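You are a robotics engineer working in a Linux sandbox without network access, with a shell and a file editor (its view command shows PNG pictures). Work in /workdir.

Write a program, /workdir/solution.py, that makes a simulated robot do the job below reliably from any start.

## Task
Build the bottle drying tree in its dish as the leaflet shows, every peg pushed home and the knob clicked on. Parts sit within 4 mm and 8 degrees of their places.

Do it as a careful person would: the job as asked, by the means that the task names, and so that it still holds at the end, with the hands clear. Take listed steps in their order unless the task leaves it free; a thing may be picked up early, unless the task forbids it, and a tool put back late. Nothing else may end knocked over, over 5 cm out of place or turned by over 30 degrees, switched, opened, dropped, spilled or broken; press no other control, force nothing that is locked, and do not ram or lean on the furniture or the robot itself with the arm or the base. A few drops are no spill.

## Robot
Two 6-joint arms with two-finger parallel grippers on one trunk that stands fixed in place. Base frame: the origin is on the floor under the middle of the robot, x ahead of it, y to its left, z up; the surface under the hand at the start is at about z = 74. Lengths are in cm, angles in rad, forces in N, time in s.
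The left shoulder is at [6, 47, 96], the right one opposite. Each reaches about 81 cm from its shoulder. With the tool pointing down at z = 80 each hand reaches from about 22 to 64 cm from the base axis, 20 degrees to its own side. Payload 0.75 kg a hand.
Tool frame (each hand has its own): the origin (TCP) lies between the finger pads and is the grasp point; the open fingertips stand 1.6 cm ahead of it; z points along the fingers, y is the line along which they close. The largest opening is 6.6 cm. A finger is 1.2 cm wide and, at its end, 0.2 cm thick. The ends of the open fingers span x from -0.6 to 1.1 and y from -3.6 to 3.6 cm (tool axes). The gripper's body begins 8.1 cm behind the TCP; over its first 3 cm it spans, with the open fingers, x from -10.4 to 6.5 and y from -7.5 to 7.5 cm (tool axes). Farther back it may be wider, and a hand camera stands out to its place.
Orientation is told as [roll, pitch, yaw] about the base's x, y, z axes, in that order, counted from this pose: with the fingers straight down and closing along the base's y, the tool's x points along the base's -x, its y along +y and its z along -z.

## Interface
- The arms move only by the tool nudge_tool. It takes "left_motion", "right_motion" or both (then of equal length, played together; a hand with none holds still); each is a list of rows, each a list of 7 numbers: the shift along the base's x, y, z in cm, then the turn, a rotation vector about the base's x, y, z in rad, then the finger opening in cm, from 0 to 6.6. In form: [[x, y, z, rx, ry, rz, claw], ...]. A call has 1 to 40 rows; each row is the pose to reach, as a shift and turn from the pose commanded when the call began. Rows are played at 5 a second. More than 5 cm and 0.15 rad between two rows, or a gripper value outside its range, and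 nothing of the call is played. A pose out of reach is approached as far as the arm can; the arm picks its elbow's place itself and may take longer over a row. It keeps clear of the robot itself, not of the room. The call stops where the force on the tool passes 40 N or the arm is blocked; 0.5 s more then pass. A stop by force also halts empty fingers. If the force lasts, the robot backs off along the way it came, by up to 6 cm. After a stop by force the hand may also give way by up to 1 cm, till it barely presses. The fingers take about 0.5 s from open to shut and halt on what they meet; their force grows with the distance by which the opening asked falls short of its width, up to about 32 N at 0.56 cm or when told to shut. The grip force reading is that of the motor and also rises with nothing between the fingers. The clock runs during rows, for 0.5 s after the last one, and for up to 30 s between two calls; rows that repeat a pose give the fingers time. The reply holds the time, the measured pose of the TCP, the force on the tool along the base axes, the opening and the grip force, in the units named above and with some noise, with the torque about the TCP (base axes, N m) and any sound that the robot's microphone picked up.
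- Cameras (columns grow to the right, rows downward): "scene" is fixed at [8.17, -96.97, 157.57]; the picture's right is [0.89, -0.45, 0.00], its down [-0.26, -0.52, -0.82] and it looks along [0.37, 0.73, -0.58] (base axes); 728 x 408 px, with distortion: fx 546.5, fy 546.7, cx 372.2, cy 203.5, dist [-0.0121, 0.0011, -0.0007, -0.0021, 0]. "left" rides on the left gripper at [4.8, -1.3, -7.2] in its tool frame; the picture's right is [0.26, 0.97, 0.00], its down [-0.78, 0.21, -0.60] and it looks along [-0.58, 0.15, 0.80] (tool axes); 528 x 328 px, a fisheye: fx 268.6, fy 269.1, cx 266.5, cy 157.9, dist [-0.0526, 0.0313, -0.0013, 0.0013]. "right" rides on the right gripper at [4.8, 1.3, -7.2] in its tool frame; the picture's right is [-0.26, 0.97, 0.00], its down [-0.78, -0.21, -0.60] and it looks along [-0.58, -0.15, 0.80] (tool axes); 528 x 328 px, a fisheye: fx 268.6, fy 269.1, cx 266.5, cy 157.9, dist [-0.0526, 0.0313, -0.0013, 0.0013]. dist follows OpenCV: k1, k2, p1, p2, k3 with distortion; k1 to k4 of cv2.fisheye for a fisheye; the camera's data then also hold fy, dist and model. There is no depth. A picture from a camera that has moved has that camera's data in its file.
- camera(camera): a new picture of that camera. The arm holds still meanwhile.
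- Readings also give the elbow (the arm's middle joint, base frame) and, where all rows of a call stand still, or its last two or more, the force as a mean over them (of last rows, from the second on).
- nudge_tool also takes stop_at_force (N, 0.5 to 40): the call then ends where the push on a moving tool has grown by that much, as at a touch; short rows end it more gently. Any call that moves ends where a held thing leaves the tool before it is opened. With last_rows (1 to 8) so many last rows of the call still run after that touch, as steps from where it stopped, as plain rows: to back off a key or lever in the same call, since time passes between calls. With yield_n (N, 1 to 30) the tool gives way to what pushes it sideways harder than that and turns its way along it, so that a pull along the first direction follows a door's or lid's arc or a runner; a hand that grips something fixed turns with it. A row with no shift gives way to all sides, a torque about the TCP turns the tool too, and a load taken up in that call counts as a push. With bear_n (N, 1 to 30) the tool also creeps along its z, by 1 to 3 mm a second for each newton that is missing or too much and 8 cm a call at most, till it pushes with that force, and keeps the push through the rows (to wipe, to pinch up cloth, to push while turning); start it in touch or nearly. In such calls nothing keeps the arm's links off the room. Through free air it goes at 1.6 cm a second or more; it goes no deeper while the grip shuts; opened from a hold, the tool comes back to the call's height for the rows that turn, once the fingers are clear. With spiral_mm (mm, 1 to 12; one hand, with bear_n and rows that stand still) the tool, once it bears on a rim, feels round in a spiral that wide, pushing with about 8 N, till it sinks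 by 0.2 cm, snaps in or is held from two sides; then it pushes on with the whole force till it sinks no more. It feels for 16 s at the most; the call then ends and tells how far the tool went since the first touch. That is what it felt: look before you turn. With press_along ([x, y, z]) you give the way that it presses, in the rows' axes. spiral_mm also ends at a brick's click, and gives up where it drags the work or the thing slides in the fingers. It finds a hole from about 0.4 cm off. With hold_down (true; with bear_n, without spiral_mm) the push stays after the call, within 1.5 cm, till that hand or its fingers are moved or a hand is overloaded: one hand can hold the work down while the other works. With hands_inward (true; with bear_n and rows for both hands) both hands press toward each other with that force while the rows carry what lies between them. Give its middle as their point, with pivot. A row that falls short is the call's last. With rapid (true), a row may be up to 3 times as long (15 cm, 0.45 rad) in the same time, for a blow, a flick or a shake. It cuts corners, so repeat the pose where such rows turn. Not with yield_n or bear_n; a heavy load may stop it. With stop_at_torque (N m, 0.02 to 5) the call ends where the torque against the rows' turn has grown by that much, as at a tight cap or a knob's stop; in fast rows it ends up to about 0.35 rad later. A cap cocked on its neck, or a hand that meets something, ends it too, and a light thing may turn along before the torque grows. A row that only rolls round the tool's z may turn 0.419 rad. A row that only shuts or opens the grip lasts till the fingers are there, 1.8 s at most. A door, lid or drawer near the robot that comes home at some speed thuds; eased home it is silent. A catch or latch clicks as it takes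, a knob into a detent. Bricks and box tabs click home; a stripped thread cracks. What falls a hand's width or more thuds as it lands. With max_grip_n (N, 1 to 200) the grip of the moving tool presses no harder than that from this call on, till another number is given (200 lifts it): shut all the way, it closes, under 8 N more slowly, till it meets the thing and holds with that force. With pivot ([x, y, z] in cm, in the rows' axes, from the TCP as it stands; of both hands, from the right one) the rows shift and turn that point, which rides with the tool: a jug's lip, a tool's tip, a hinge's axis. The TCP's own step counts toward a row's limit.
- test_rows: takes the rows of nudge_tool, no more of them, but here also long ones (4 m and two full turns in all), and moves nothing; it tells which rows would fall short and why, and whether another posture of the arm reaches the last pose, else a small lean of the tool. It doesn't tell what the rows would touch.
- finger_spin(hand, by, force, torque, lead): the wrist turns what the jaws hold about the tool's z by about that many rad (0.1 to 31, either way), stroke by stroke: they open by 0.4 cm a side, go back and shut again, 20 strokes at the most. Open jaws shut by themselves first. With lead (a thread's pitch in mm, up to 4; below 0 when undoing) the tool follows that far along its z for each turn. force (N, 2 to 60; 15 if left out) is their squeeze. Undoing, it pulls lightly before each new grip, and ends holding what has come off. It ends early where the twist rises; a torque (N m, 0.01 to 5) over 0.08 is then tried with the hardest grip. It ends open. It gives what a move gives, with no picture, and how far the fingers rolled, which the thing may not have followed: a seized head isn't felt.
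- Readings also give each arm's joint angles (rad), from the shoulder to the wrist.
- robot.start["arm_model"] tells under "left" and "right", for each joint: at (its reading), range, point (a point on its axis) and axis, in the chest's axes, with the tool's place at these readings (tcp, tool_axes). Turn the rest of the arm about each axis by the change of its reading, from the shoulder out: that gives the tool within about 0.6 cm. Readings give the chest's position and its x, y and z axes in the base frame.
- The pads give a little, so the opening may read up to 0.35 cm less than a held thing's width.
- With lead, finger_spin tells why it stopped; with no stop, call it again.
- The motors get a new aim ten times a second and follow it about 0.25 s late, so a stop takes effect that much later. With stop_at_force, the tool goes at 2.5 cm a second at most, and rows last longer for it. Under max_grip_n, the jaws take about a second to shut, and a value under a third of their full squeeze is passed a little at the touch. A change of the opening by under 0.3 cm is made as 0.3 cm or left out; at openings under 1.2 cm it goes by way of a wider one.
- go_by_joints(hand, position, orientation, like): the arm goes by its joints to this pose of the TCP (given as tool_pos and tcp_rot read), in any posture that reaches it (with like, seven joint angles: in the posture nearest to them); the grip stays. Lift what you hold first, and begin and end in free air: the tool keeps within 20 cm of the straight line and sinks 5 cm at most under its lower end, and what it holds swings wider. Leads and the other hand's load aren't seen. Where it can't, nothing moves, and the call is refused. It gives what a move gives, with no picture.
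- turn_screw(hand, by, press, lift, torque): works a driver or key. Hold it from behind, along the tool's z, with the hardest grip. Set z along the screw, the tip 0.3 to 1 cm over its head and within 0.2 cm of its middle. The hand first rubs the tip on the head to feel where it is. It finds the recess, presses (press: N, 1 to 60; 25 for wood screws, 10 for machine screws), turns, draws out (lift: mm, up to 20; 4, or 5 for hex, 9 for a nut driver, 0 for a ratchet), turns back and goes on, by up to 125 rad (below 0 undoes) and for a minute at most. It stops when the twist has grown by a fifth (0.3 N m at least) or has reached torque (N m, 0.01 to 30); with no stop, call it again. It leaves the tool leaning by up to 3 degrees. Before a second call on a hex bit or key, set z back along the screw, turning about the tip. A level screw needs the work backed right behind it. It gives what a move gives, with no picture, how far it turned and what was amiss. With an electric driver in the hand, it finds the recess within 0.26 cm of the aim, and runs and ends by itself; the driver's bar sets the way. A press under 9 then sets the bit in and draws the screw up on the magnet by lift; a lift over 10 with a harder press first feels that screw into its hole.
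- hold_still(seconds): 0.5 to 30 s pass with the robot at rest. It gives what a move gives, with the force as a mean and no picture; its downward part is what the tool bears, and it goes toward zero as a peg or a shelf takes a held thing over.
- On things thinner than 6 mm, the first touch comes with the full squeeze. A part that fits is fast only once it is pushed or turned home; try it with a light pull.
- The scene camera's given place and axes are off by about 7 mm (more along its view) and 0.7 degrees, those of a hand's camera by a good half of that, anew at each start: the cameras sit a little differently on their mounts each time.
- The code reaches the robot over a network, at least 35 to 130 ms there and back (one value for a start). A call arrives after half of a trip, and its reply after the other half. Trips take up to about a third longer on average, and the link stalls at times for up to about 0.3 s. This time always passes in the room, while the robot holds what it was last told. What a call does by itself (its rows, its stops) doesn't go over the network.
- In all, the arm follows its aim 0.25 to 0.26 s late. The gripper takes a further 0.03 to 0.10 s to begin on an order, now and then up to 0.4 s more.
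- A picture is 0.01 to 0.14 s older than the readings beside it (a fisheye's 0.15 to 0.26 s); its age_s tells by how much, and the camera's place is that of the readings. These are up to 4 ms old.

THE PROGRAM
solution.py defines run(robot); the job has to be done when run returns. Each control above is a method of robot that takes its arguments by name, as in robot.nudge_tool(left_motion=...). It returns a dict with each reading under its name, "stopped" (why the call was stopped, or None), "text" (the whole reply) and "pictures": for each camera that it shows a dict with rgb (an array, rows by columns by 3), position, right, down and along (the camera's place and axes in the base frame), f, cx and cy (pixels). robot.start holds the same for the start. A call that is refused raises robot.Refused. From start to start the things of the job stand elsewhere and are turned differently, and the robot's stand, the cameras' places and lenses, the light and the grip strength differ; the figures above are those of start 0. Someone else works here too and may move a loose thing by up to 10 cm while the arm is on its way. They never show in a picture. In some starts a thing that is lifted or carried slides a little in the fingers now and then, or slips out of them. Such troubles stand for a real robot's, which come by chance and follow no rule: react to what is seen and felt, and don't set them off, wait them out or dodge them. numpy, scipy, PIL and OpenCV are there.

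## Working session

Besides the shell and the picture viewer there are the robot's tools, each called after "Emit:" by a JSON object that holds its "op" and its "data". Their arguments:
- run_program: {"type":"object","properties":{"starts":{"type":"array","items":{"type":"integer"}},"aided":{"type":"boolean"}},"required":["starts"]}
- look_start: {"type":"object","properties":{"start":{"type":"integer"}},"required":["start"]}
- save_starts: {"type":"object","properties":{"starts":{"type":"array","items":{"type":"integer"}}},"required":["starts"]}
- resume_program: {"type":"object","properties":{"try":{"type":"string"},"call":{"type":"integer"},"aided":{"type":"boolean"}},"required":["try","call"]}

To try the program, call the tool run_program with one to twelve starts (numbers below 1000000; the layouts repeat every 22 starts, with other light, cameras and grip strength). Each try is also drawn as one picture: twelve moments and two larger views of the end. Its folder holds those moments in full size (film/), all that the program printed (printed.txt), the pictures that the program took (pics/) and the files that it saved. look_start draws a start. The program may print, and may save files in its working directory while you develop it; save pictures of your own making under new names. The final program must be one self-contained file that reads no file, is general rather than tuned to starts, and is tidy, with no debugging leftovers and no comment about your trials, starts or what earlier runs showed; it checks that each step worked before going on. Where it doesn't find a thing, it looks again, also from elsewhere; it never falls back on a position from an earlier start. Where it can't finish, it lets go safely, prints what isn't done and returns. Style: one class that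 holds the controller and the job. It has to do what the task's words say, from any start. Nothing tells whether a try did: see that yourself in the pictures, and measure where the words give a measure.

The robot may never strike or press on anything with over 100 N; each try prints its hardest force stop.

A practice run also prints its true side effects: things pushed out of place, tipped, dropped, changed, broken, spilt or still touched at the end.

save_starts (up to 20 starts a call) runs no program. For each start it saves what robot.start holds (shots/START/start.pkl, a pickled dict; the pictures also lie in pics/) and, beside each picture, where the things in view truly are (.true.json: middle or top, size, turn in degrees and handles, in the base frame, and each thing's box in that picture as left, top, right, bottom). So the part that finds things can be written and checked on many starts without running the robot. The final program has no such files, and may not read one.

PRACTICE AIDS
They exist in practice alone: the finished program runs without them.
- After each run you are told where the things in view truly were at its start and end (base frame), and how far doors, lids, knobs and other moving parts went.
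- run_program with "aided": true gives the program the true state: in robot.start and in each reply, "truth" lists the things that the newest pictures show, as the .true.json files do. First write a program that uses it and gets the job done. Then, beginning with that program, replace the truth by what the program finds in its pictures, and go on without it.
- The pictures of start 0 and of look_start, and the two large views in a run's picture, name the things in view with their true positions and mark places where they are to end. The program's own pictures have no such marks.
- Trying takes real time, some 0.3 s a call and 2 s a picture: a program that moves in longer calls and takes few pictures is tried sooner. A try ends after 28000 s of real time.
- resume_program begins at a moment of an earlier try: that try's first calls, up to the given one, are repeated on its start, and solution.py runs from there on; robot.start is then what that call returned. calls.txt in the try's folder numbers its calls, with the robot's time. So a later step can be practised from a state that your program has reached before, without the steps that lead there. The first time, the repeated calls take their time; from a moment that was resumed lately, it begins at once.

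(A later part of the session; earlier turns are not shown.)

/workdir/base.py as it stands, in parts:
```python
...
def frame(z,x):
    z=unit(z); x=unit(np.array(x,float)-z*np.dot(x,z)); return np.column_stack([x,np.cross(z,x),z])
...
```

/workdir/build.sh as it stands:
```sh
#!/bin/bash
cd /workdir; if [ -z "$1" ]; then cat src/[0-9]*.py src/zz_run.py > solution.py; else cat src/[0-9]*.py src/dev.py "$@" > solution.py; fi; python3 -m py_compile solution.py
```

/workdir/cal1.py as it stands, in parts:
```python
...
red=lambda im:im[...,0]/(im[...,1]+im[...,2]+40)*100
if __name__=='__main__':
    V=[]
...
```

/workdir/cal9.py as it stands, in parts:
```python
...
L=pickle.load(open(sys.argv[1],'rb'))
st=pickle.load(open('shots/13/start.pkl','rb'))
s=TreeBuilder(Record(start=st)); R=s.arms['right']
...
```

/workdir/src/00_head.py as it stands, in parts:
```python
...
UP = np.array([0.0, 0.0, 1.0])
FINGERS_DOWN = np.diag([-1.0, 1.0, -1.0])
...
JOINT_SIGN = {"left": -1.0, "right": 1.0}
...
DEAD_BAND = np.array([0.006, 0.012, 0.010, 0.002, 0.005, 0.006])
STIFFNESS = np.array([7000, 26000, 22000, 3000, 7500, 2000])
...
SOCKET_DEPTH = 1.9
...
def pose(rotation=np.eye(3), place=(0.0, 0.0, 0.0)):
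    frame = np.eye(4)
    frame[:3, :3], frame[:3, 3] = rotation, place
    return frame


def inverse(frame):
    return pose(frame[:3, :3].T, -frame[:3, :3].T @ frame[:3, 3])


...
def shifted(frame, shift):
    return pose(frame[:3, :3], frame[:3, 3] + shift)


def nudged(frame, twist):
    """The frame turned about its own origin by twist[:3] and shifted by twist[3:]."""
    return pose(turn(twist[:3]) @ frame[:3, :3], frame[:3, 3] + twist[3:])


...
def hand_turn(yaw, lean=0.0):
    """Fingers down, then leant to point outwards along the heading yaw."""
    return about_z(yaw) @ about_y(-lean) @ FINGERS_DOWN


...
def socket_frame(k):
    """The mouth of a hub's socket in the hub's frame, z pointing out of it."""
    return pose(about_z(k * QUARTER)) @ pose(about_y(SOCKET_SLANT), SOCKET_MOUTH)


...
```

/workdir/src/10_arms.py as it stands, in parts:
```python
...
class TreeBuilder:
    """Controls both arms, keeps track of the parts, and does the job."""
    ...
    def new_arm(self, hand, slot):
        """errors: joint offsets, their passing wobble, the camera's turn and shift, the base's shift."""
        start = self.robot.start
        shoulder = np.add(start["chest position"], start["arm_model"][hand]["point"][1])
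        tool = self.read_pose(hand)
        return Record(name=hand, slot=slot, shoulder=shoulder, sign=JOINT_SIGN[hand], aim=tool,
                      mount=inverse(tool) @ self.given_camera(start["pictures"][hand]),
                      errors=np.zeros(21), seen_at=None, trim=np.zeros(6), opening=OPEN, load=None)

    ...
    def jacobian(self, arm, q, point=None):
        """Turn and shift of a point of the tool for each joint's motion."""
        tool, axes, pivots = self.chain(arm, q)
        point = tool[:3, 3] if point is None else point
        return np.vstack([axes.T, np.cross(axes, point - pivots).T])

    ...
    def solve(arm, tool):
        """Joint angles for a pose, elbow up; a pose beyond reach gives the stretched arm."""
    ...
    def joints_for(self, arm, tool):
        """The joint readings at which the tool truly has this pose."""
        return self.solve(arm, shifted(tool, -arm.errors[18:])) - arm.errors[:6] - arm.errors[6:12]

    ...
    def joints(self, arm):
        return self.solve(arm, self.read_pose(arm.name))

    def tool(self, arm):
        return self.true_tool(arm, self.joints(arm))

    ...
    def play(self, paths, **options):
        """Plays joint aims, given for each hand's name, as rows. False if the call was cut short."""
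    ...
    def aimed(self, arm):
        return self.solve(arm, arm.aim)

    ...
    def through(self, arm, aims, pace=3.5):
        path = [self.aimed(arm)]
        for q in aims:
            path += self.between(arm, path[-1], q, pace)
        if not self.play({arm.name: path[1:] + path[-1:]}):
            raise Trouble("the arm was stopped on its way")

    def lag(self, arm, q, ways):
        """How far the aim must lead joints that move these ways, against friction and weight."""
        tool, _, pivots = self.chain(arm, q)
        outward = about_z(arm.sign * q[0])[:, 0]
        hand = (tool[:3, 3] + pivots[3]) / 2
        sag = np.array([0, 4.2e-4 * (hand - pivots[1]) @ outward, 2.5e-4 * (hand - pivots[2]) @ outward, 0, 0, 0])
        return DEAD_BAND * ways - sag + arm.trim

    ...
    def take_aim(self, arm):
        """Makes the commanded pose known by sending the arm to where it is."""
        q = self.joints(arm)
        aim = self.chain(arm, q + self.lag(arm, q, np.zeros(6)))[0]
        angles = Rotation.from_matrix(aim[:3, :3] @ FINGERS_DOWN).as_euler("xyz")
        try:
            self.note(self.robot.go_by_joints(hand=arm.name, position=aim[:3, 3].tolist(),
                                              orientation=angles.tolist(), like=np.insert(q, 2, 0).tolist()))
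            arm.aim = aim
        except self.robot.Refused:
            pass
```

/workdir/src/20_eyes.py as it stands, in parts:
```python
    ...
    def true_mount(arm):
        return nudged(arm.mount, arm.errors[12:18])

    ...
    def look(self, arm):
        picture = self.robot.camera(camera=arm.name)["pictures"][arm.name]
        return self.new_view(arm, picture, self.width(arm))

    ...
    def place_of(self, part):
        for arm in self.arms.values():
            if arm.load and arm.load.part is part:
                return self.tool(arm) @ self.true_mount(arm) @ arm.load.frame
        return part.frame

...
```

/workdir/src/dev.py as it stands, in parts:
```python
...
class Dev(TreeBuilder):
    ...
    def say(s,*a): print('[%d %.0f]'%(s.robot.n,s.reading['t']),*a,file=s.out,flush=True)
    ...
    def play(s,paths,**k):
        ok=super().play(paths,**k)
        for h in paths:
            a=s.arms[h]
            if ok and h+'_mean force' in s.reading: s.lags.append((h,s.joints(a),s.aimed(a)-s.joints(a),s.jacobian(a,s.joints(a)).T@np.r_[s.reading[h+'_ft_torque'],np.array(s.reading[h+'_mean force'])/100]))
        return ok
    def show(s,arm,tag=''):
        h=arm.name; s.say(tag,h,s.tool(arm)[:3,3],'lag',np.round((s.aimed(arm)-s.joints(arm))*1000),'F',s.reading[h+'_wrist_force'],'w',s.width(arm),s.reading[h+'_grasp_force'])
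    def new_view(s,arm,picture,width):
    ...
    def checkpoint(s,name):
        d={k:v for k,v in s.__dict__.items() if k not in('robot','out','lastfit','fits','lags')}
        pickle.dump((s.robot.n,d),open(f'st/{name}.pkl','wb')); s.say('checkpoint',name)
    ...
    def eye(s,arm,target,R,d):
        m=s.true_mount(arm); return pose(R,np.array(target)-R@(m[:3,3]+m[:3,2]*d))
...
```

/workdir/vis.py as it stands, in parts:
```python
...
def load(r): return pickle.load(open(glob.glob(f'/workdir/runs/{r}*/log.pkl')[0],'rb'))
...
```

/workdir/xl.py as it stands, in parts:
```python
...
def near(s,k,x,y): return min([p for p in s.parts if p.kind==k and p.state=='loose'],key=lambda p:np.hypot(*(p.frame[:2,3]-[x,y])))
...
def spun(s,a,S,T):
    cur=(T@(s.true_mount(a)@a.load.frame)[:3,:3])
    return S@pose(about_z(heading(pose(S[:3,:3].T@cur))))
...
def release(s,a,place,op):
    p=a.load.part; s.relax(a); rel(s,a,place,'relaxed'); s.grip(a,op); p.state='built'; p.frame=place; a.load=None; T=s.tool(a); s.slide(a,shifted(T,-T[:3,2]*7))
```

View /workdir/v/a.png

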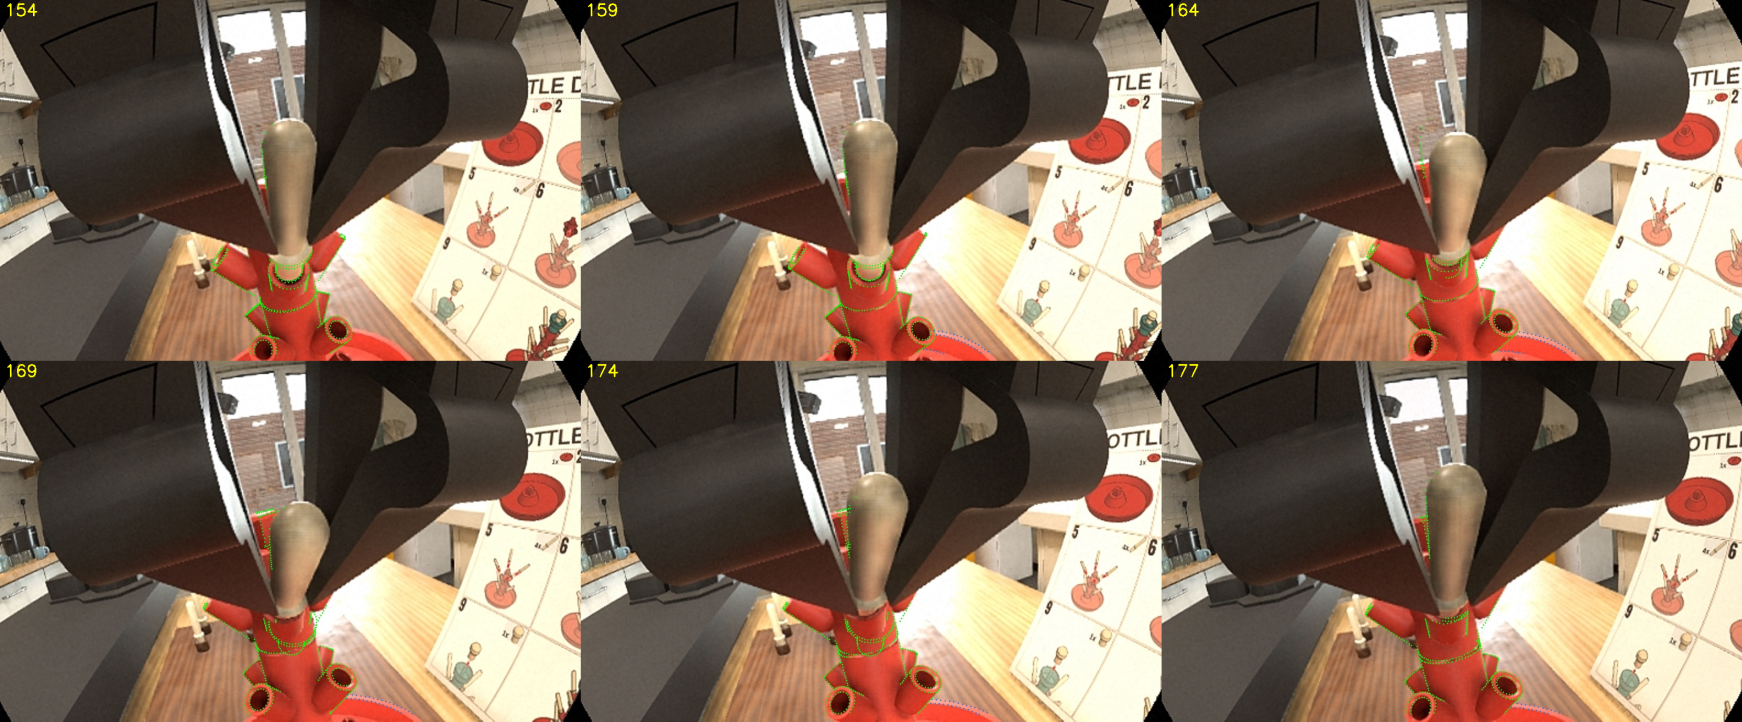

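```bash
cd /workdir && cat > an1.py <<'E'
import pickle,numpy as np,sys,glob
exec(open('src/00_head.py').read()+open('src/10_arms.py').read())
np.set_printoptions(precision=1,suppress=True,linewidth=190)
def replay(run,hand):
    L=pickle.load(open(glob.glob(f'runs/{run}*/log.pkl')[0],'rb'))
    s=TreeBuilder.__new__(TreeBuilder); a=Record(name=hand,sign=JOINT_SIGN[hand],shoulder=np.array([6.0,-47*JOINT_SIGN[hand],96.]),aim=None)
    st=pickle.load(open('shots/13/start.pkl','rb')); a.shoulder=np.add(st["chest position"], st["arm_model"][hand]["point"][1])
    out=[]
    for n,k,kw,o in L:
        if k=='camera': continue
        s.reading=o
        if k=='go_by_joints' and kw['hand']==hand: a.aim=pose(Rotation.from_euler('xyz',kw['orientation']).as_matrix()@FINGERS_DOWN,kw['position'])
        if a.aim is None: continue
        if hand+'_motion' in kw: r=np.array(kw[hand+'_motion'][-1]); a.aim=nudged(a.aim,np.r_[r[3:6],r[:3]])
        q=s.joints(a); F=o.get(hand+'_mean force',o[hand+'_wrist_force'])
        tau=s.jacobian(a,q).T@np.r_[np.array(o[hand+'_ft_torque'])*100,F]
        out.append((n,k,hand+'_motion' in kw,q,s.aimed(a),tau,o['t']))
    return out
if __name__=='__main__':
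  for n,k,m,q,aim,tau,t in replay(sys.argv[1],sys.argv[2]):
    if int(sys.argv[3])<=n<=int(sys.argv[4]): print(n,int(m),'%.1f'%t,'q',(q*1000).round().astype(int),'lag',((aim-q)*1000).round().astype(int),'tau/k',(tau/STIFFNESS*1000).round().astype(int))
E
python3 an1.py 014 left 173 203;python3 an1.py 014 right 186 203
```

```text
173 1 254.6 q [ 602    2 1744  -26 1433 -245] lag [ -1 -25 -16   3  -2  -2] tau/k [-2  2  2 -2 -2  3]
174 1 257.3 q [  686   214  1649   657   953 -1169] lag [  5  -5 -22   8   2  -3] tau/k [ 3  1  5 -7  9  1]
175 1 258.5 q [  732   294  1636   681   879 -1181] lag [  7  -3 -23   7  -6  -3] tau/k [  4   2   7 -10  11   1]
177 1 260.7 q [  741   318  1636   703   854 -1196] lag [  8  -4 -22   7  -4  -8] tau/k [ 6  1  6 -5 12  2]
178 1 262.7 q [  743   321  1640   706   850 -1198] lag [  6  -2 -24   7  -2  -9] tau/k [ -3   1   7 -10  10   3]
179 1 264.6 q [  744   328  1635   704   851 -1197] lag [  4  -6 -22   8  -2 -10] tau/k [ 4  1  5 -4  9  4]
181 1 266.9 q [  742   327  1633   711   853 -1208] lag [  4  -9 -17   4  -5  -2] tau/k [ 1  0  3 -5  7  1]
182 1 268.8 q [  742   318  1649   709   840 -1204] lag [  3  -3 -29   4   5   0] tau/k [ -2   1   7 -13  12  -2]
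183 1 270.8 q [  739   324  1631   704   857 -1196] lag [  5  -4 -21   7  -3  -5] tau/k [ 11   4   9 -10  13  -1]
184 1 272.8 q [  741   327  1635   707   847 -1197] lag [  4  -7 -19   7   0  -7] tau/k [ 1  1  5 -7  9  1]
186 0 274.2 q [  742   327  1633   706   848 -1198] lag [  4  -8 -17   7  -1  -6] tau/k [ 8  2  7 -6 11  1]
187 0 275.4 q [  742   327  1632   706   849 -1197] lag [  4  -8 -16   8  -1  -7] tau/k [ 2  0  5 -7 10  2]
189 0 277.6 q [  742   327  1633   708   847 -1201] lag [  4  -8 -17   6   1  -4] tau/k [ 2  1  6 -7 10  3]
190 0 279.7 q [  742   328  1632   708   847 -1200] lag [  4  -8 -16   6   0  -4] tau/k [ 1  1  6 -7  9  2]
191 0 281.7 q [  742   329  1630   709   849 -1202] lag [  4 -10 -14   5  -1  -2] tau/k [ 4 -1  2 -1  6  0]
192 0 283.6 q [  743   329  1629   706   848 -1198] lag [  2  -9 -13   8   0  -6] tau/k [ 3  1  4 -6  6 -1]
194 0 285.9 q [  743   329  1629   708   847 -1200] lag [  3  -9 -13   5   1  -4] tau/k [-3 -1  3 -5  6  1]
195 0 287.9 q [  743   329  1628   709   848 -1201] lag [  3 -10 -12   5   0  -3] tau/k [-3  0  3 -6  5  1]
196 0 289.9 q [  743   330  1628   708   848 -1201] lag [  2 -10 -12   6   0  -4] tau/k [ 3  0  3 -1  6  1]
197 0 291.8 q [  743   330  1628   709   847 -1201] lag [  2 -10 -12   5   0  -4] tau/k [ 1 -2  2 -2  6  1]
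199 1 293.5 q [  746   330  1632   722   826 -1212] lag [  4  -8  -3  12  -1 -13] tau/k [-1 -1 -3  4 -3  1]
200 1 294.9 q [  746   329  1633   724   824 -1216] lag [  5  -5  -5  10  -1 -10] tau/k [-7 -3 -4  4 -4  3]
201 1 296.2 q [  745   331  1632   725   824 -1218] lag [ 6 -6 -4 10 -2 -8] tau/k [-10  -7  -4   3   0   2]
202 1 297.6 q [  745   330  1633   725   824 -1219] lag [15 -1 -3 10 -2 -7] tau/k [-22 -14  -8   5   0   1]
186 1 274.2 q [  635   138  1783   748   889 -1343] lag [ -6 -33   2  -4   5   8] tau/k [-6  4 -2 -1 -9  0]
187 1 275.4 q [  693   220  1774   775   795 -1366] lag [  2  -7 -21   6   2  -2] tau/k [ 8  1  7 -8 12  1]
189 1 277.6 q [  707   241  1761   777   780 -1360] lag [  0  -4 -16  12  -2 -12] tau/k [-1 -1  3 -7  6  1]
190 1 279.7 q [  703   246  1766   787   782 -1373] lag [  2  -7 -18   3  -5  -1] tau/k [ 7  1  5 -6  9  1]
191 1 281.7 q [  703   242  1768   780   773 -1364] lag [  4  -5 -22   3   1  -2] tau/k [ 8  1  5 -4  9  2]
192 1 283.6 q [  706   243  1761   771   780 -1353] lag [  2  -5 -19  11  -1 -12] tau/k [ 1  1  6 -9 10  0]
194 1 285.9 q [  703   246  1762   784   780 -1365] lag [  3  -8 -15   8  -4 -12] tau/k [ 3 -1  4 -4  8  2]
195 1 287.9 q [  702   241  1767   778   777 -1365] lag [  5  -6 -16  12  -4 -13] tau/k [10  1  7 -4 12  2]
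196 1 289.9 q [  705   240  1770   790   775 -1376] lag [  5  -4 -19   3  -3  -3] tau/k [  0   2   6 -11   7  -1]
197 1 291.8 q [  707   242  1766   778   774 -1363] lag [  2  -5 -18   7   0  -8] tau/k [ 4  1  6 -6 10  2]
199 1 293.5 q [  710   252  1763   779   766 -1367] lag [  1  -5 -17  14   2 -10] tau/k [ 4  1  5 -6  8  1]
200 1 294.9 q [  714   257  1763   786   757 -1372] lag [  1  -2 -20  11   4  -8] tau/k [ 4 -2  3 -2  7  0]
201 1 296.2 q [  713   262  1758   789   759 -1374] lag [  6  -1 -16   9  -3  -7] tau/k [-5 -6  4 -7 11  1]
202 1 297.6 q [  713   267  1756   796   755 -1385] lag [ 16   1 -13   4  -1   3] tau/k [-16  -9   0  -7   6  -1]
```

```bash
cd /workdir && cat > x7.py <<'E'
def job(s):
    L,R=s.arms['left'],s.arms['right']; s.take_aim(R); s.take_aim(L)
    rng=np.random.default_rng(0)
    T={'left':pose(hand_turn(-1.57,.715),[37,9,97]),'right':pose(hand_turn(1.57,1.0),[54,-15,92])}
    Q={h:s.solve(s.arms[h],T[h]) for h in T}
    for h in T: s.through(s.arms[h],[Q[h]])
    sg=np.array([1,1,-1,1,1,1])
    def seq(a0,a1,n,hold): return [a*(-1)**i for i,a in enumerate(np.linspace(a0,a1,n)) for _ in range(hold)]+[0,0]
    for name,A in (('1row 4-1 x12',seq(4,1,12,1)),('1row 2.5-1 x12',seq(2.5,1,12,1)),('1row 6-1 x20',seq(6,1,20,1)),('2row 2-.6 x8',seq(2,.6,8,2)),('2row 1.5-.7 x8',seq(1.5,.7,8,2)),('2row 2.5-.5 x14',seq(2.5,.5,14,2)),('3row 1.5-.7 x6',seq(1.5,.7,6,3))):
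        out={h:[] for h in T}
        for i in range(6):
            off=rng.choice([-1,1],6)*.03
            s.play({h:[Q[h]+off*k for k in (.5,1,1)] for h in T})
            s.play({h:[Q[h]+off*.5]+[Q[h]+a*sg*DEAD_BAND for a in A] for h in T})
            for h in T: out[h].append(np.r_[(Q[h]-s.joints(s.arms[h]))*1000,s.tool(s.arms[h])[:3,3]*10])
        for h in T: o=np.array(out[h]); s.say(name,h,'mean',o.mean(0)[:6].round(1),'std',o.std(0).round(1))
    for j in range(6):
        for step in (.002,):
            r=[]
            for i in list(range(0,14))+list(range(14,-15,-1)):
                s.play({h:[Q[h]+np.eye(6)[j]*i*step*(DEAD_BAND[j]/.009+.2)]*2 for h in T}); r.append([(s.joints(s.arms[h])-Q[h])[j]*1000 for h in T])
            s.say('joint',j,'step %.1f'%(step*(DEAD_BAND[j]/.009+.2)*1000),np.array(r).T.round().astype(int))
E
./build.sh xl.py x7.py
```

```text
(no output)
```

Emit:
{"op": "run_program", "data": {"starts": [13]}}

```text
start 13: the program ran to its end; ended at 69 s after 30 calls; force stops 0; side effects: none; picture: runs/015_start13/film.png
truly, at the start (base frame, cm): bottle tree dish middle [37.0, -1.0, 77.1], turned -90.0 degrees; bottle tree hub middle [39.6, 15.2, 78.5], turned -114.0 degrees; bottle peg middle [26.0, 27.5, 79.1], turned -90.0 degrees; bottle peg middle [34.5, 27.5, 79.1], turned -90.0 degrees; bottle peg middle [43.0, 27.5, 79.1], turned -90.0 degrees; bottle peg middle [26.0, 33.5, 79.1], turned -90.0 degrees; bottle tree hub middle [41.5, -18.5, 78.5], turned -90.0 degrees; bottle peg middle [34.5, 33.5, 79.1], turned -90.0 degrees; bottle peg middle [43.0, 33.5, 79.1], turned -90.0 degrees; bottle peg middle [26.0, -29.5, 79.1], turned -90.0 degrees; bottle peg middle [34.5, -29.5, 79.1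], turned -90.0 degrees; bottle tree hub middle [23.4, 18.9, 78.5], turned 15.0 degrees; bottle peg middle [43.0, -29.5, 79.1], turned -90.0 degrees; bottle peg middle [26.0, -35.5, 79.1], turned -90.0 degrees; bottle peg middle [34.5, -35.5, 79.1], turned -90.0 degrees; bottle peg middle [43.0, -35.5, 79.1], turned -90.0 degrees
truly, at the end (base frame, cm): bottle tree dish middle [37.0, -1.0, 77.1], turned -90.0 degrees; bottle tree hub middle [39.6, 15.2, 78.5], turned -114.0 degrees; bottle peg middle [26.0, 27.5, 79.1], turned -90.0 degrees; bottle peg middle [34.5, 27.5, 79.1], turned -90.0 degrees; bottle peg middle [43.0, 27.5, 79.1], turned -90.0 degrees; bottle peg middle [26.0, 33.5, 79.1], turned -90.0 degrees; bottle tree hub middle [41.5, -18.5, 78.5], turned -90.0 degrees; bottle peg middle [34.5, 33.5, 79.1], turned -90.0 degrees; bottle peg middle [43.0, 33.5, 79.1], turned -90.0 degrees; bottle peg middle [26.0, -29.5, 79.1], turned -90.0 degrees; bottle peg middle [34.5, -29.5, 79.1], turned -90.0 degrees; bottle tree hub middle [23.4, 18.9, 78.5], turned 15.0 degrees; bottle peg middle [43.0, -29.5, 79.1], turned -90.0 degrees; bottle peg middle [26.0, -35.5, 79.1], turned -90.0 degrees; bottle peg middle [34.5, -35.5, 79.1], turned -90.0 degrees; bottle peg middle [43.0, -35.5, 79.1], turned -90.0 degrees
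Traceback (most recent call last):
  File "solution.py", line 799, in run
    try: job(s)
         ~~~^^^
  File "solution.py", line 867, in job
    s.play({h:[Q[h]+off*.5]+[Q[h]+a*sg*DEAD_BAND for a in A] for h in T})
    ~~~~~~^^^^^^^^^^^^^^^^^^^^^^^^^^^^^^^^^^^^^^^^^^^^^^^^^^^^^^^^^^^^^^^
  File "solution.py", line 765, in play
    ok=super().play(paths,**k)
  File "solution.py", line 304, in play
    self.note(self.robot.nudge_tool(**rows, **options))
              ~~~~~~~~~~~~~~~~~~~~~^^^^^^^^^^^^^^^^^^^
  File "solution.py", line 749, in g
    o=f(**kw); s.n+=1; s.log.append((s.n,k,kw,o)); return o
Refused: row 3 steps farther than a row can; nothing moved
```

```bash
cd /workdir && cat runs/015*/dev.txt | cut -c1-220
```

```text
[16 39] 1row 4-1 x12 left mean [ -0.7 -14.7 -11.9   4.7  -1.6   0.5] std [2.  1.2 4.  4.1 4.7 3.9 1.3 0.7 1.7]
[16 39] 1row 4-1 x12 right mean [  0.1 -22.4  -9.7   8.8   0.9  -0.9] std [2.  3.1 3.9 2.9 1.7 3.2 0.8 1.2 1.4]
[28 68] 1row 2.5-1 x12 left mean [  0.1 -15.8 -10.3   6.4   0.3   0.5] std [1.1 2.9 2.5 1.7 1.6 2.6 0.3 0.7 1.3]
[28 68] 1row 2.5-1 x12 right mean [  1.3 -22.2 -11.3   8.5   0.2   0.6] std [0.8 2.9 4.  3.3 2.9 3.4 0.6 0.6 2.2]
[29 69] Traceback (most recent call last):
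  File "solution.py", line 799, in run
    try: job(s)
         ~~~^^^
  File "solution.py", line 867, in job
    s.play({h:[Q[h]+off*.5]+[Q[h]+a*sg*DEAD_BAND for a in A] for h in T})
    ~~~~~~^^^^^^^^^^^^^^^^^^^^^^^^^^^^^^^^^^^^^^^^^^^^^^^^^^^^^^^^^^^^^^^
  File "solution.py", line 765, in play
    ok=super().play(paths,**k)
  File "solution.py", line 304, in play
    self.note(self.robot.nudge_tool(**rows, **options))
              ~~~~~~~~~~~~~~~~~~~~~^^^^^^^^^^^^^^^^^^^
  File "solution.py", line 749, in g
    o=f(**kw); s.n+=1; s.log.append((s.n,k,kw,o)); return o
           ~~~~~~~~~~~~^^
Refused: row 3 steps farther than a row can; nothing moved
```

```bash
cd /workdir && sed -i "s/('1row 4-1 x12',seq(4,1,12,1)),('1row 2.5-1 x12',seq(2.5,1,12,1)),('1row 6-1 x20',seq(6,1,20,1)),/('1row 1.6-.6 x14',seq(1.6,.6,14,1)),('1row 2.2-.4 x30',seq(2.2,.4,30,1)),/" x7.py && ./build.sh xl.py x7.py
```

```text
(no output)
```

Emit:
{"op": "run_program", "data": {"starts": [13]}}

```text
start 13: the program ran to its end; ended at 493 s after 334 calls; force stops 0; side effects: none; picture: runs/016_start13/film.png
truly, at the start (base frame, cm): bottle tree dish middle [37.0, -1.0, 77.1], turned -90.0 degrees; bottle tree hub middle [39.6, 15.2, 78.5], turned -114.0 degrees; bottle peg middle [26.0, 27.5, 79.1], turned -90.0 degrees; bottle peg middle [34.5, 27.5, 79.1], turned -90.0 degrees; bottle peg middle [43.0, 27.5, 79.1], turned -90.0 degrees; bottle peg middle [26.0, 33.5, 79.1], turned -90.0 degrees; bottle tree hub middle [41.5, -18.5, 78.5], turned -90.0 degrees; bottle peg middle [34.5, 33.5, 79.1], turned -90.0 degrees; bottle peg middle [43.0, 33.5, 79.1], turned -90.0 degrees; bottle peg middle [26.0, -29.5, 79.1], turned -90.0 degrees; bottle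 peg middle [34.5, -29.5, 79.1], turned -90.0 degrees; bottle tree hub middle [23.4, 18.9, 78.5], turned 15.0 degrees; bottle peg middle [43.0, -29.5, 79.1], turned -90.0 degrees; bottle peg middle [26.0, -35.5, 79.1], turned -90.0 degrees; bottle peg middle [34.5, -35.5, 79.1], turned -90.0 degrees; bottle peg middle [43.0, -35.5, 79.1], turned -90.0 degrees
truly, at the end (base frame, cm): bottle tree dish middle [37.0, -1.0, 77.1], turned -90.0 degrees; bottle tree hub middle [39.6, 15.2, 78.5], turned -114.0 degrees; bottle peg middle [26.0, 27.5, 79.1], turned -90.0 degrees; bottle peg middle [34.5, 27.5, 79.1], turned -90.0 degrees; bottle peg middle [43.0, 27.5, 79.1], turned -90.0 degrees; bottle peg middle [26.0, 33.5, 79.1], turned -90.0 degrees; bottle tree hub middle [41.5, -18.5, 78.5], turned -90.0 degrees; bottle peg middle [34.5, 33.5, 79.1], turned -90.0 degrees; bottle peg middle [43.0, 33.5, 79.1], turned -90.0 degrees; bottle peg middle [26.0, -29.5, 79.1], turned -90.0 degrees; bottle peg middle [34.5, -29.5, 79.1], turned -90.0 degrees; bottle tree hub middle [23.4, 18.9, 78.5], turned 15.0 degrees; bottle peg middle [43.0, -29.5, 79.1], turned -90.0 degrees; bottle peg middle [26.0, -35.5, 79.1], turned -90.0 degrees; bottle peg middle [34.5, -35.5, 79.1], turned -90.0 degrees; bottle peg middle [43.0, -35.5, 79.1], turned -90.0 degrees
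```

```bash
cd /workdir && cat runs/016*/dev.txt | cut -c1-260
```

```text
[16 42] 1row 1.6-.6 x14 left mean [ -0.4 -17.4 -11.6   3.8  -0.2   1.8] std [1.7 2.1 2.1 3.7 2.4 3.9 0.5 0.7 1.7]
[16 42] 1row 1.6-.6 x14 right mean [  0.6 -24.8  -9.2   6.2   2.1   1.5] std [1.2 5.6 3.3 2.  2.5 2.8 1.1 0.5 3.5]
[28 92] 1row 2.2-.4 x30 left mean [ -0.4 -15.5 -10.3   4.8  -0.5   0.4] std [1.2 2.1 1.7 3.1 2.9 2.3 0.3 0.4 1. ]
[28 92] 1row 2.2-.4 x30 right mean [  0.9 -21.9 -10.    6.8   1.   -0.6] std [0.6 3.2 2.2 2.8 1.5 3.1 0.5 0.4 1.6]
[40 125] 2row 2-.6 x8 left mean [ -1.  -17.7  -8.9   7.   -0.9  -0.3] std [1.7 3.6 3.4 1.9 1.4 2.6 1.4 0.5 0.7]
[40 125] 2row 2-.6 x8 right mean [  0.8 -23.4  -9.6   6.2   2.6   0.9] std [1.5 3.3 4.  2.8 2.9 3.9 0.9 0.7 1. ]
[52 159] 2row 1.5-.7 x8 left mean [  0.1 -18.5  -7.7   7.5   0.1  -1.9] std [1.6 3.  2.2 2.5 1.7 1.4 0.8 0.5 1.2]
[52 159] 2row 1.5-.7 x8 right mean [ -0.  -21.4  -9.8   7.    1.7   0.5] std [1.1 4.  4.6 2.6 1.1 3.6 1.2 0.5 1.1]
[64 206] 2row 2.5-.5 x14 left mean [  0.3 -17.4 -10.7   4.3  -2.1   1.5] std [1.6 2.3 3.7 1.8 2.6 2.2 1.3 0.9 1. ]
[64 206] 2row 2.5-.5 x14 right mean [ -0.4 -21.2 -10.2   8.2   2.5  -1.5] std [0.8 1.9 2.  3.2 1.2 2.9 0.7 0.5 1.1]
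[76 242] 3row 1.5-.7 x6 left mean [  0.9 -15.9 -11.3   1.5   1.7   3.2] std [1.8 2.  1.8 2.9 1.7 2.5 0.7 0.7 0.8]
[76 242] 3row 1.5-.7 x6 right mean [ -0.2 -23.6  -7.5   7.2   1.3  -1. ] std [0.6 1.5 3.8 3.3 2.7 4.5 1.2 0.2 0.9]
[119 284] joint 0 step 1.7 [[  2   2   2   2   3   3   3   4   5  11  13  14  15  17  21  22  22  22  22  22  18  18  15  14  12   9   5   4   5   4   3  -1  -1  -1  -4  -6  -9 -10 -13 -15 -15
  -17 -16]
 [  0   1   1   1   1   3   4   7   8  10  14  14  14  17  20  20  20  20  20  19  18  14  13  10  10   9   6   4   4   1   0  -4  -4  -5  -7  -8  -9 -12 -14 -15 -15
  -15 -19]]
[162 326] joint 1 step 3.1 [[ 17  15  17  16  16  22  23  25  31  33  39  39  42  46  48  48  48  49  49  49  49  49  47  45  43  38  34  31  27  25  23  22  19  16  12  11   6   5   0   0  -8
   -8 -11]
 [ 21  20  21  21  21  23  29  29  33  38  41  45  46  52  52  52  53  54  54  54  52  52  51  52  49  48  46  43  38  35  29  25  24  19  15  15  14  14  13   2  -1
   -3  -8]]
[205 368] joint 2 step 2.6 [[  5   5   5   6  12  15  15  15  20  24  25  26  31  36  43  44  44  43  41  39  35  31  30  29  24  24  22  17  12   8   7   6   2   1  -3  -3  -3  -4  -5 -12 -13
  -16 -19]
 [  3   3   3   7   8  16  17  28  34  33  33  33  34  37  42  40  40  41  40  39  36  26  27  18  17  19  18  19  18  16  14   7   3   3   0   2  -2  -9  -8  -8 -19
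  -19 -19]]
[248 409] joint 3 step 0.8 [[ -5  -4  -4  -3  -2  -1  -1  -4  -4  -3  -3  -3  -3  -3  -2   1   1   1   1   1   1   1  -6   0   0   0   1 -14 -11 -11 -12 -12 -12 -13 -13 -13 -13 -13 -13 -13 -13
  -13 -13]
 [ -8  -6  -6  -8  -7  -6  -6  -4  -3  -1  -1   0  -2  -2  -2  -2  -2  -2  -2  -2  -2  -2  -1  -1  -1  -1  -1  -1   1   0  -8  -8  -8  -8  -9  -9  -9  -9 -12 -12 -12
  -12 -13]]
[291 451] joint 4 step 1.5 [[ -5  -5  -5   0  -2   4   4   6   6  13  13  14  13  13  19  20  22  22  12  12  15  15   2   4   4   5   6   6   3  -4  -3  -3  -5  -6  -6  -8  -8  -9 -15 -15 -12
  -24 -24]
 [  1   1   7   5   6   6   9   9   9  13  13  15  15  15  15  13  13  14  14  16  17  18  18  11   9  11   7   7  -3  -3  -3  -2  -2   2   0  -6  -8  -8  -8 -16 -15
  -15 -24]]
[334 493] joint 5 step 1.7 [[  5   5   5   5   5   8   9   9   9   8  11  15  19  19  22  22  26  26  26  23  13  13  13  12  10  10   4   3   2  -3  -3  -3  -3  -1  -1  -8  -8  -8  -9  -9 -15
  -15 -15]
 [  0   0   1   1   4   4   7  10  10  10  15  15  16  19  19  24  24  23  23  22  22  17  15  15  15  15  10   8   9   8   7  -2  -3  -2  -4  -3  -2 -16 -16 -16 -14
  -14 -14]]
```

```bash
cd /workdir && python3 - <<'E'
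import pickle,numpy as np
np.set_printoptions(precision=2,suppress=True,linewidth=190)
L=pickle.load(open('runs/016_start13/log.pkl','rb'))
for n,k,kw,o in L:
    if 222<=n<=240 or 262<=n<=280 or 165<=n<=182: print(n,'%.1f'%o['t'],np.array(kw['left_motion'][-1][:3]),o['left_tool_pos'],o['left_tcp_rot'],o['left_joint angles'],o['left_wrist_force'])
E
ls -la --time-style=full-iso runs/016_start13 runs/015_start13 | head -30
```

```text
165 328.8 [-0.06  0.04 -0.09] [36.86, 9.18, 96.15] [-0.014, -0.698, -1.567] [0.677, 0.227, 0.0, 1.77, 0.759, 0.829, -1.333] [-0.6, 1.8, 0.5]
166 329.7 [-0.06  0.04 -0.09] [36.85, 9.18, 96.14] [-0.014, -0.698, -1.567] [0.677, 0.227, 0.0, 1.77, 0.759, 0.829, -1.333] [-0.2, 0.0, 1.1]
167 330.7 [-0.06  0.04 -0.09] [36.78, 9.3, 95.94] [-0.017, -0.695, -1.564] [0.677, 0.229, 0.0, 1.777, 0.759, 0.826, -1.333] [2.9, -0.4, 1.4]
168 331.7 [-0.06  0.05 -0.09] [36.75, 9.31, 95.83] [-0.019, -0.694, -1.56] [0.677, 0.229, 0.0, 1.78, 0.761, 0.824, -1.335] [1.4, -0.5, 1.9]
169 332.6 [-0.06  0.05 -0.09] [36.69, 9.38, 95.8] [-0.023, -0.691, -1.56] [0.677, 0.229, 0.0, 1.78, 0.757, 0.827, -1.332] [0.7, 0.5, -0.2]
170 333.6 [-0.06  0.05 -0.09] [36.68, 9.39, 95.77] [-0.023, -0.69, -1.56] [0.677, 0.229, 0.0, 1.78, 0.757, 0.827, -1.332] [0.8, -0.8, 1.3]
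171 334.6 [-0.06  0.05 -0.09] [36.57, 9.47, 95.58] [-0.028, -0.686, -1.557] [0.677, 0.229, 0.0, 1.785, 0.757, 0.827, -1.333] [3.4, -1.0, 0.2]
172 335.6 [-0.06  0.05 -0.09] [36.43, 9.41, 95.58] [-0.037, -0.693, -1.55] [0.677, 0.229, 0.0, 1.789, 0.768, 0.827, -1.337] [1.4, -1.7, 1.2]
173 336.5 [-0.06  0.05 -0.09] [36.33, 9.45, 95.52] [-0.04, -0.69, -1.552] [0.677, 0.229, 0.0, 1.789, 0.766, 0.833, -1.337] [-0.7, 0.9, 0.3]
174 337.5 [-0.06  0.05 -0.09] [36.33, 9.47, 95.49] [-0.04, -0.69, -1.552] [0.677, 0.229, 0.0, 1.791, 0.766, 0.833, -1.337] [1.6, -1.1, 0.9]
175 338.4 [-0.06  0.05 -0.09] [36.25, 9.53, 95.35] [-0.044, -0.688, -1.548] [0.677, 0.229, 0.0, 1.794, 0.766, 0.833, -1.337] [2.1, -0.7, 0.9]
176 339.4 [-0.06  0.05 -0.09] [36.21, 9.63, 95.18] [-0.045, -0.684, -1.544] [0.677, 0.229, 0.0, 1.799, 0.766, 0.829, -1.337] [0.8, -1.6, 0.8]
177 340.4 [-0.06  0.05 -0.09] [36.1, 9.74, 94.94] [-0.051, -0.681, -1.539] [0.677, 0.229, 0.0, 1.808, 0.768, 0.824, -1.337] [2.5, -1.8, 0.4]
178 341.4 [ 0.06 -0.05  0.09] [36.09, 9.75, 94.92] [-0.051, -0.681, -1.538] [0.677, 0.229, 0.0, 1.808, 0.768, 0.824, -1.337] [0.5, -1.6, 0.1]
179 342.3 [ 0.06 -0.05  0.09] [36.09, 9.75, 94.92] [-0.051, -0.681, -1.538] [0.677, 0.229, 0.0, 1.808, 0.768, 0.824, -1.337] [-0.3, 0.4, -0.5]
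180 343.3 [ 0.06 -0.05  0.09] [36.04, 9.76, 94.9] [-0.054, -0.679, -1.538] [0.677, 0.229, 0.0, 1.808, 0.764, 0.827, -1.335] [-2.1, 2.9, -0.7]
181 344.2 [ 0.06 -0.05  0.09] [36.03, 9.78, 94.9] [-0.056, -0.677, -1.538] [0.677, 0.229, 0.0, 1.806, 0.763, 0.829, -1.332] [-2.4, 1.5, -1.9]
182 345.3 [ 0.06 -0.05  0.09] [36.09, 9.75, 94.94] [-0.054, -0.677, -1.538] [0.677, 0.229, 0.0, 1.806, 0.763, 0.827, -1.332] [-0.6, 1.9, -1.5]
222 384.0 [ 0.    0.01 -0.01] [36.82, 9.06, 96.12] [-0.025, -0.703, -1.55] [0.679, 0.229, 0.0, 1.772, 0.768, 0.826, -1.326] [0.5, 0.4, 0.3]
223 385.0 [ 0.    0.01 -0.01] [36.84, 9.06, 96.13] [-0.025, -0.703, -1.55] [0.679, 0.229, 0.0, 1.772, 0.768, 0.824, -1.326] [0.9, 0.2, 0.1]
224 385.9 [ 0.    0.01 -0.01] [36.83, 9.06, 96.12] [-0.025, -0.703, -1.55] [0.679, 0.229, 0.0, 1.773, 0.768, 0.824, -1.326] [0.8, -0.5, 0.4]
225 386.9 [ 0.    0.01 -0.01] [36.83, 9.06, 96.12] [-0.025, -0.703, -1.548] [0.679, 0.229, 0.0, 1.773, 0.768, 0.824, -1.326] [0.3, -0.3, 0.7]
226 387.9 [ 0.    0.01 -0.01] [36.82, 9.06, 96.11] [-0.025, -0.703, -1.548] [0.679, 0.229, 0.0, 1.773, 0.768, 0.824, -1.326] [1.0, -0.5, -0.1]
227 388.9 [ 0.    0.01 -0.01] [36.82, 9.06, 96.1] [-0.025, -0.703, -1.548] [0.679, 0.229, 0.0, 1.773, 0.768, 0.824, -1.326] [1.6, -0.9, 0.4]
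228 389.8 [ 0.    0.01 -0.01] [36.84, 9.14, 96.05] [-0.022, -0.698, -1.55] [0.679, 0.229, 0.0, 1.773, 0.763, 0.824, -1.325] [-1.1, 0.0, 0.1]
229 390.8 [ 0.    0.01 -0.01] [36.82, 9.09, 96.09] [-0.022, -0.702, -1.551] [0.679, 0.229, 0.0, 1.773, 0.766, 0.824, -1.328] [1.0, -1.1, 0.1]
230 391.8 [ 0.    0.01 -0.01] [36.82, 9.09, 96.08] [-0.022, -0.702, -1.551] [0.679, 0.229, 0.0, 1.773, 0.766, 0.824, -1.328] [0.2, -0.7, 0.1]
231 392.7 [ 0.    0.01 -0.01] [36.82, 9.1, 96.08] [-0.022, -0.702, -1.551] [0.679, 0.229, 0.0, 1.773, 0.766, 0.824, -1.328] [0.2, 0.5, -0.3]
232 393.7 [ 0.    0.01 -0.01] [36.79, 9.1, 96.08] [-0.024, -0.702, -1.551] [0.679, 0.229, 0.0, 1.773, 0.768, 0.826, -1.328] [-0.5, 0.6, -0.5]
233 394.7 [ 0.    0.01 -0.01] [36.76, 9.26, 95.98] [-0.023, -0.691, -1.557] [0.679, 0.229, 0.0, 1.773, 0.754, 0.829, -1.325] [-1.4, 1.2, -1.6]
234 395.6 [ 0.    0.01 -0.01] [36.76, 9.25, 95.99] [-0.023, -0.693, -1.558] [0.679, 0.229, 0.0, 1.773, 0.754, 0.831, -1.325] [-1.8, 0.5, -1.2]
235 396.6 [ 0.    0.01 -0.01] [36.77, 9.25, 96.0] [-0.023, -0.693, -1.558] [0.679, 0.229, 0.0, 1.773, 0.754, 0.831, -1.325] [0.4, 0.3, -0.3]
236 397.6 [ 0.    0.01 -0.01] [36.8, 9.24, 96.01] [-0.021, -0.693, -1.558] [0.679, 0.229, 0.0, 1.773, 0.754, 0.829, -1.325] [0.1, 0.9, 0.5]
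237 398.5 [ 0.    0.01 -0.01] [36.8, 9.24, 96.01] [-0.021, -0.693, -1.558] [0.679, 0.229, 0.0, 1.773, 0.754, 0.827, -1.325] [0.7, -0.4, -0.8]
238 399.5 [ 0.    0.01 -0.01] [36.8, 9.24, 96.01] [-0.021, -0.693, -1.558] [0.679, 0.229, 0.0, 1.773, 0.754, 0.827, -1.325] [-0.2, 0.7, -0.1]
239 400.5 [ 0.    0.01 -0.01] [36.87, 9.24, 95.99] [-0.016, -0.693, -1.558] [0.679, 0.229, 0.0, 1.773, 0.754, 0.824, -1.325] [0.1, 0.4, 0.1]
240 401.4 [ 0.    0.01 -0.01] [36.87, 9.24, 95.98] [-0.016, -0.693, -1.558] [0.679, 0.229, 0.0, 1.773, 0.754, 0.824, -1.325] [0.3, 0.0, -0.7]
262 422.9 [-0.03  0.01 -0.  ] [36.47, 9.27, 95.94] [-0.033, -0.693, -1.56] [0.677, 0.227, 0.0, 1.775, 0.761, 0.841, -1.333] [1.2, -1.1, -0.5]
263 423.8 [-0.03  0.01 -0.  ] [36.36, 9.28, 95.91] [-0.038, -0.691, -1.561] [0.677, 0.227, 0.0, 1.775, 0.761, 0.846, -1.332] [-0.5, -0.4, -0.5]
264 424.8 [ 0.03 -0.01  0.  ] [36.36, 9.3, 95.89] [-0.039, -0.689, -1.56] [0.677, 0.227, 0.0, 1.775, 0.759, 0.846, -1.332] [0.1, -0.4, -1.1]
265 425.8 [ 0.03 -0.01  0.  ] [36.36, 9.3, 95.9] [-0.039, -0.689, -1.562] [0.677, 0.227, 0.0, 1.775, 0.759, 0.846, -1.332] [0.3, 1.0, -0.3]
266 426.7 [ 0.03 -0.01  0.  ] [36.36, 9.3, 95.91] [-0.039, -0.689, -1.562] [0.679, 0.227, 0.0, 1.775, 0.759, 0.846, -1.332] [0.6, 0.2, 0.1]
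267 427.7 [ 0.03 -0.01  0.  ] [36.52, 9.29, 95.95] [-0.031, -0.693, -1.56] [0.677, 0.227, 0.0, 1.775, 0.759, 0.84, -1.332] [1.8, -0.7, 0.3]
268 428.7 [ 0.03 -0.01  0.  ] [36.52, 9.24, 96.0] [-0.031, -0.696, -1.561] [0.679, 0.227, 0.0, 1.775, 0.764, 0.838, -1.333] [0.0, 0.3, 0.2]
269 429.6 [ 0.03 -0.01  0.  ] [36.5, 9.24, 96.0] [-0.033, -0.696, -1.561] [0.679, 0.227, 0.0, 1.775, 0.764, 0.84, -1.333] [-0.5, 0.8, -0.4]
270 430.6 [ 0.03 -0.01  0.  ] [36.5, 9.24, 96.0] [-0.033, -0.696, -1.561] [0.677, 0.227, 0.0, 1.775, 0.764, 0.84, -1.333] [-0.6, -0.2, -0.4]
271 431.6 [ 0.03 -0.01  0.  ] [36.73, 9.2, 96.03] [-0.021, -0.698, -1.56] [0.677, 0.227, 0.0, 1.775, 0.764, 0.829, -1.333] [1.2, -1.1, 0.9]
272 432.5 [ 0.03 -0.01  0.  ] [36.72, 9.21, 96.03] [-0.023, -0.698, -1.56] [0.677, 0.227, 0.0, 1.775, 0.764, 0.827, -1.333] [0.0, -1.0, -0.1]
273 433.5 [ 0.03 -0.01  0.  ] [36.72, 9.21, 96.02] [-0.023, -0.698, -1.56] [0.677, 0.227, 0.0, 1.775, 0.764, 0.827, -1.333] [0.0, -0.7, -0.2]
274 434.5 [ 0.03 -0.01  0.  ] [36.68, 9.24, 96.0] [-0.023, -0.696, -1.562] [0.677, 0.227, 0.0, 1.775, 0.761, 0.831, -1.333] [-0.5, 0.2, 0.0]
275 435.4 [ 0.03 -0.01  0.  ] [36.69, 9.24, 96.0] [-0.023, -0.696, -1.562] [0.677, 0.227, 0.0, 1.775, 0.761, 0.831, -1.333] [-1.0, 1.3, 0.0]
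276 436.4 [ 0.03 -0.01  0.  ] [36.7, 9.23, 96.0] [-0.023, -0.696, -1.562] [0.677, 0.227, 0.0, 1.775, 0.761, 0.831, -1.333] [-2.6, 1.3, -0.7]
277 437.4 [ 0.03 -0.01  0.  ] [36.7, 9.23, 96.01] [-0.021, -0.697, -1.562] [0.677, 0.229, 0.0, 1.775, 0.761, 0.831, -1.333] [-0.6, 1.4, -0.4]
278 438.4 [ 0.03 -0.01  0.  ] [36.87, 9.23, 96.02] [-0.012, -0.697, -1.564] [0.677, 0.229, 0.0, 1.775, 0.759, 0.822, -1.333] [1.2, 0.9, -0.1]
279 439.3 [ 0.03 -0.01  0.  ] [36.88, 9.25, 96.0] [-0.012, -0.695, -1.564] [0.677, 0.229, 0.0, 1.775, 0.756, 0.822, -1.33] [-0.9, 1.5, -0.2]
280 440.3 [ 0.03 -0.01  0.  ] [36.89, 9.24, 96.01] [-0.012, -0.695, -1.564] [0.677, 0.229, 0.0, 1.773, 0.756, 0.822, -1.33] [-1.8, 0.9, 0.3]
runs/015_start13:
total 1596
drwxr-xr-x  6 agent agent    4096 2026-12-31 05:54:16.172229302 +0000 .
drwxr-xr-x 17 agent agent    4096 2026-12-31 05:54:43.988230631 +0000 ..
-rw-r--r--  1 agent agent     601 1970-01-01 00:00:00.000000000 +0000 calls.txt
-rw-r--r--  1 agent agent    1323 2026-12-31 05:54:04.296228734 +0000 dev.txt
drwxr-xr-x  2 agent agent    4096 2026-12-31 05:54:16.164229301 +0000 film
-rw-r--r--  1 agent agent 1456547 1970-01-01 00:00:00.000000000 +0000 film.png
-rw-r--r--  1 agent agent       5 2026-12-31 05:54:04.299458280 +0000 lags.pkl
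-rw-r--r--  1 agent agent   88698 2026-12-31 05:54:04.299308780 +0000 log.pkl
drwxr-xr-x  2 agent agent    4096 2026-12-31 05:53:08.140226049 +0000 ov
drwxr-xr-x  2 agent agent    4096 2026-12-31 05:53:07.873996400 +0000 pics
-rw-r--r--  1 agent agent     865 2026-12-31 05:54:04.296228734 +0000 printed.txt
-rw-r--r--  1 agent agent   44367 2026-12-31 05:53:07.549050575 +0000 solution.py
drwxr-xr-x  2 agent agent    4096 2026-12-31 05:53:08.140226049 +0000 st

runs/016_start13:
total 2308
drwxr-xr-x  6 agent agent    4096 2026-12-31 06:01:26.880249892 +0000 .
drwxr-xr-x 17 agent agent    4096 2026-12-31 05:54:43.988230631 +0000 ..
-rw-r--r--  1 agent agent    7544 1970-01-01 00:00:00.000000000 +0000 calls.txt
-rw-r--r--  1 agent agent    3664 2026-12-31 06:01:04.604637142 +0000 dev.txt
drwxr-xr-x  2 agent agent    4096 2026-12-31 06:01:26.844249890 +0000 film
-rw-r--r--  1 agent agent 1417060 1970-01-01 00:00:00.000000000 +0000 film.png
-rw-r--r--  1 agent agent     611 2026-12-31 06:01:04.611379013 +0000 lags.pkl
-rw-r--r--  1 agent agent  857301 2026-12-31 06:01:04.608248827 +0000 log.pkl
drwxr-xr-x  2 agent agent    4096 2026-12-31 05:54:44.608230661 +0000 ov
drwxr-xr-x  2 agent agent    4096 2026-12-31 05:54:44.320630086 +0000 pics
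-rw-r--r--  1 agent agent       0 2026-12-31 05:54:44.284740792 +0000 printed.txt
-rw-r--r--  1 agent agent   44344 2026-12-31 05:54:43.990306384 +0000 solution.py
```

```bash
cd /workdir
cat > x8.py <<'E'
RESUME='/workdir/runs/014_start13/st/both.pkl'
SG=np.array([1,1,-1,1,1,1])
def shake(s,items,amps):
    paths={}
    for arm,goal,push in items:
        q=s.joints_for(arm,goal); aim=q+s.lag(arm,q,np.zeros(6))+s.jacobian(arm,q)[3:].T@push/STIFFNESS; a0=s.aimed(arm); n=len(amps)
        paths[arm.name]=[a0+(aim-a0)*min(1,(i+1)/(n*.6))+A*SG*DEAD_BAND for i,A in enumerate(amps)]+[aim]
    s.play(paths)
def wave(a0,a1,n,hold=2): return [a*(-1)**i for i,a in enumerate(np.linspace(a0,a1,n)) for _ in range(hold)]
def job(s):
    L,R=s.arms['left'],s.arms['right']; s.take_aim(R); s.take_aim(L); AR=(L,R)
    H=sorted([p for p in s.parts if p.kind=='hub'],key=lambda p:p.frame[2,3]); h=H[-1]; d=near(s,'dish',0,0)
    ks={R.name:np.argmin([(h.frame@socket_frame(k))[1,3] for k in range(4)])}; ks['left']=(ks['right']+2)%4
    S={a.name:h.frame@socket_frame(ks[a.name])@pose(place=-UP*SOCKET_DEPTH) for a in AR}
    P={a.name:spun(s,a,S[a.name],hand_turn(1.57*a.sign,.715)) for a in AR}
    G=lambda a,off:shifted(P[a.name],S[a.name][:3,:3]@off)@inverse(s.true_mount(a)@a.load.frame)
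    at=lambda a:(inverse(S[a.name])@s.place_of(a.load.part))[:3,3]
    for a in AR: a.trim[:]=0
    def hov(off,n):
        for i in range(n):
            shake(s,[(a,G(a,[*off,2.7]),np.zeros(3)) for a in AR],wave(1.6,.7,6))
            for a in AR: a.trim+=.7*(s.joints_for(a,G(a,[*off,2.7]))-s.joints(a))
            s.say('  hov',*[at(a) for a in AR])
    hov((0,0),4)
    for off in [(0,0),(0,0),(.15,0),(-.15,0),(0,.15),(0,-.15),(.3,0),(-.3,0),(0,.3),(0,-.3),(.45,0),(-.45,0),(0,.45),(0,-.45),(0,0)]:
        hov(off,2)
        shake(s,[(a,G(a,[*off,1.9]),np.zeros(3)) for a in AR],wave(1,1,5)); r1=[at(a) for a in AR]
        shake(s,[(a,G(a,[*off,1.3]),np.zeros(3)) for a in AR],wave(1,1,5)); r2=[at(a) for a in AR]
        s.say(off,'L',r1[0],r2[0],'R',r1[1],r2[1])
    for F in (3,6,9,12,15,18,21):
        shake(s,[(a,G(a,[0,0,at(a)[2]-.4]),-S[a.name][:3,2]*F) for a in AR],wave(1,1,4)); s.say(F,*[(at(a),s.reading[a.name+'_wrist_force']) for a in AR])
    shake(s,[(a,s.tool(a),np.zeros(3)) for a in AR],[0,0,0]); s.say('relaxed',*[at(a) for a in AR])
    for a in AR: s.look(a)
    for a in AR: release(s,a,P[a.name],3); s.look(a)
    s.checkpoint('pushed')
E
./build.sh xl.py x8.py
```

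```text
(no output)
```

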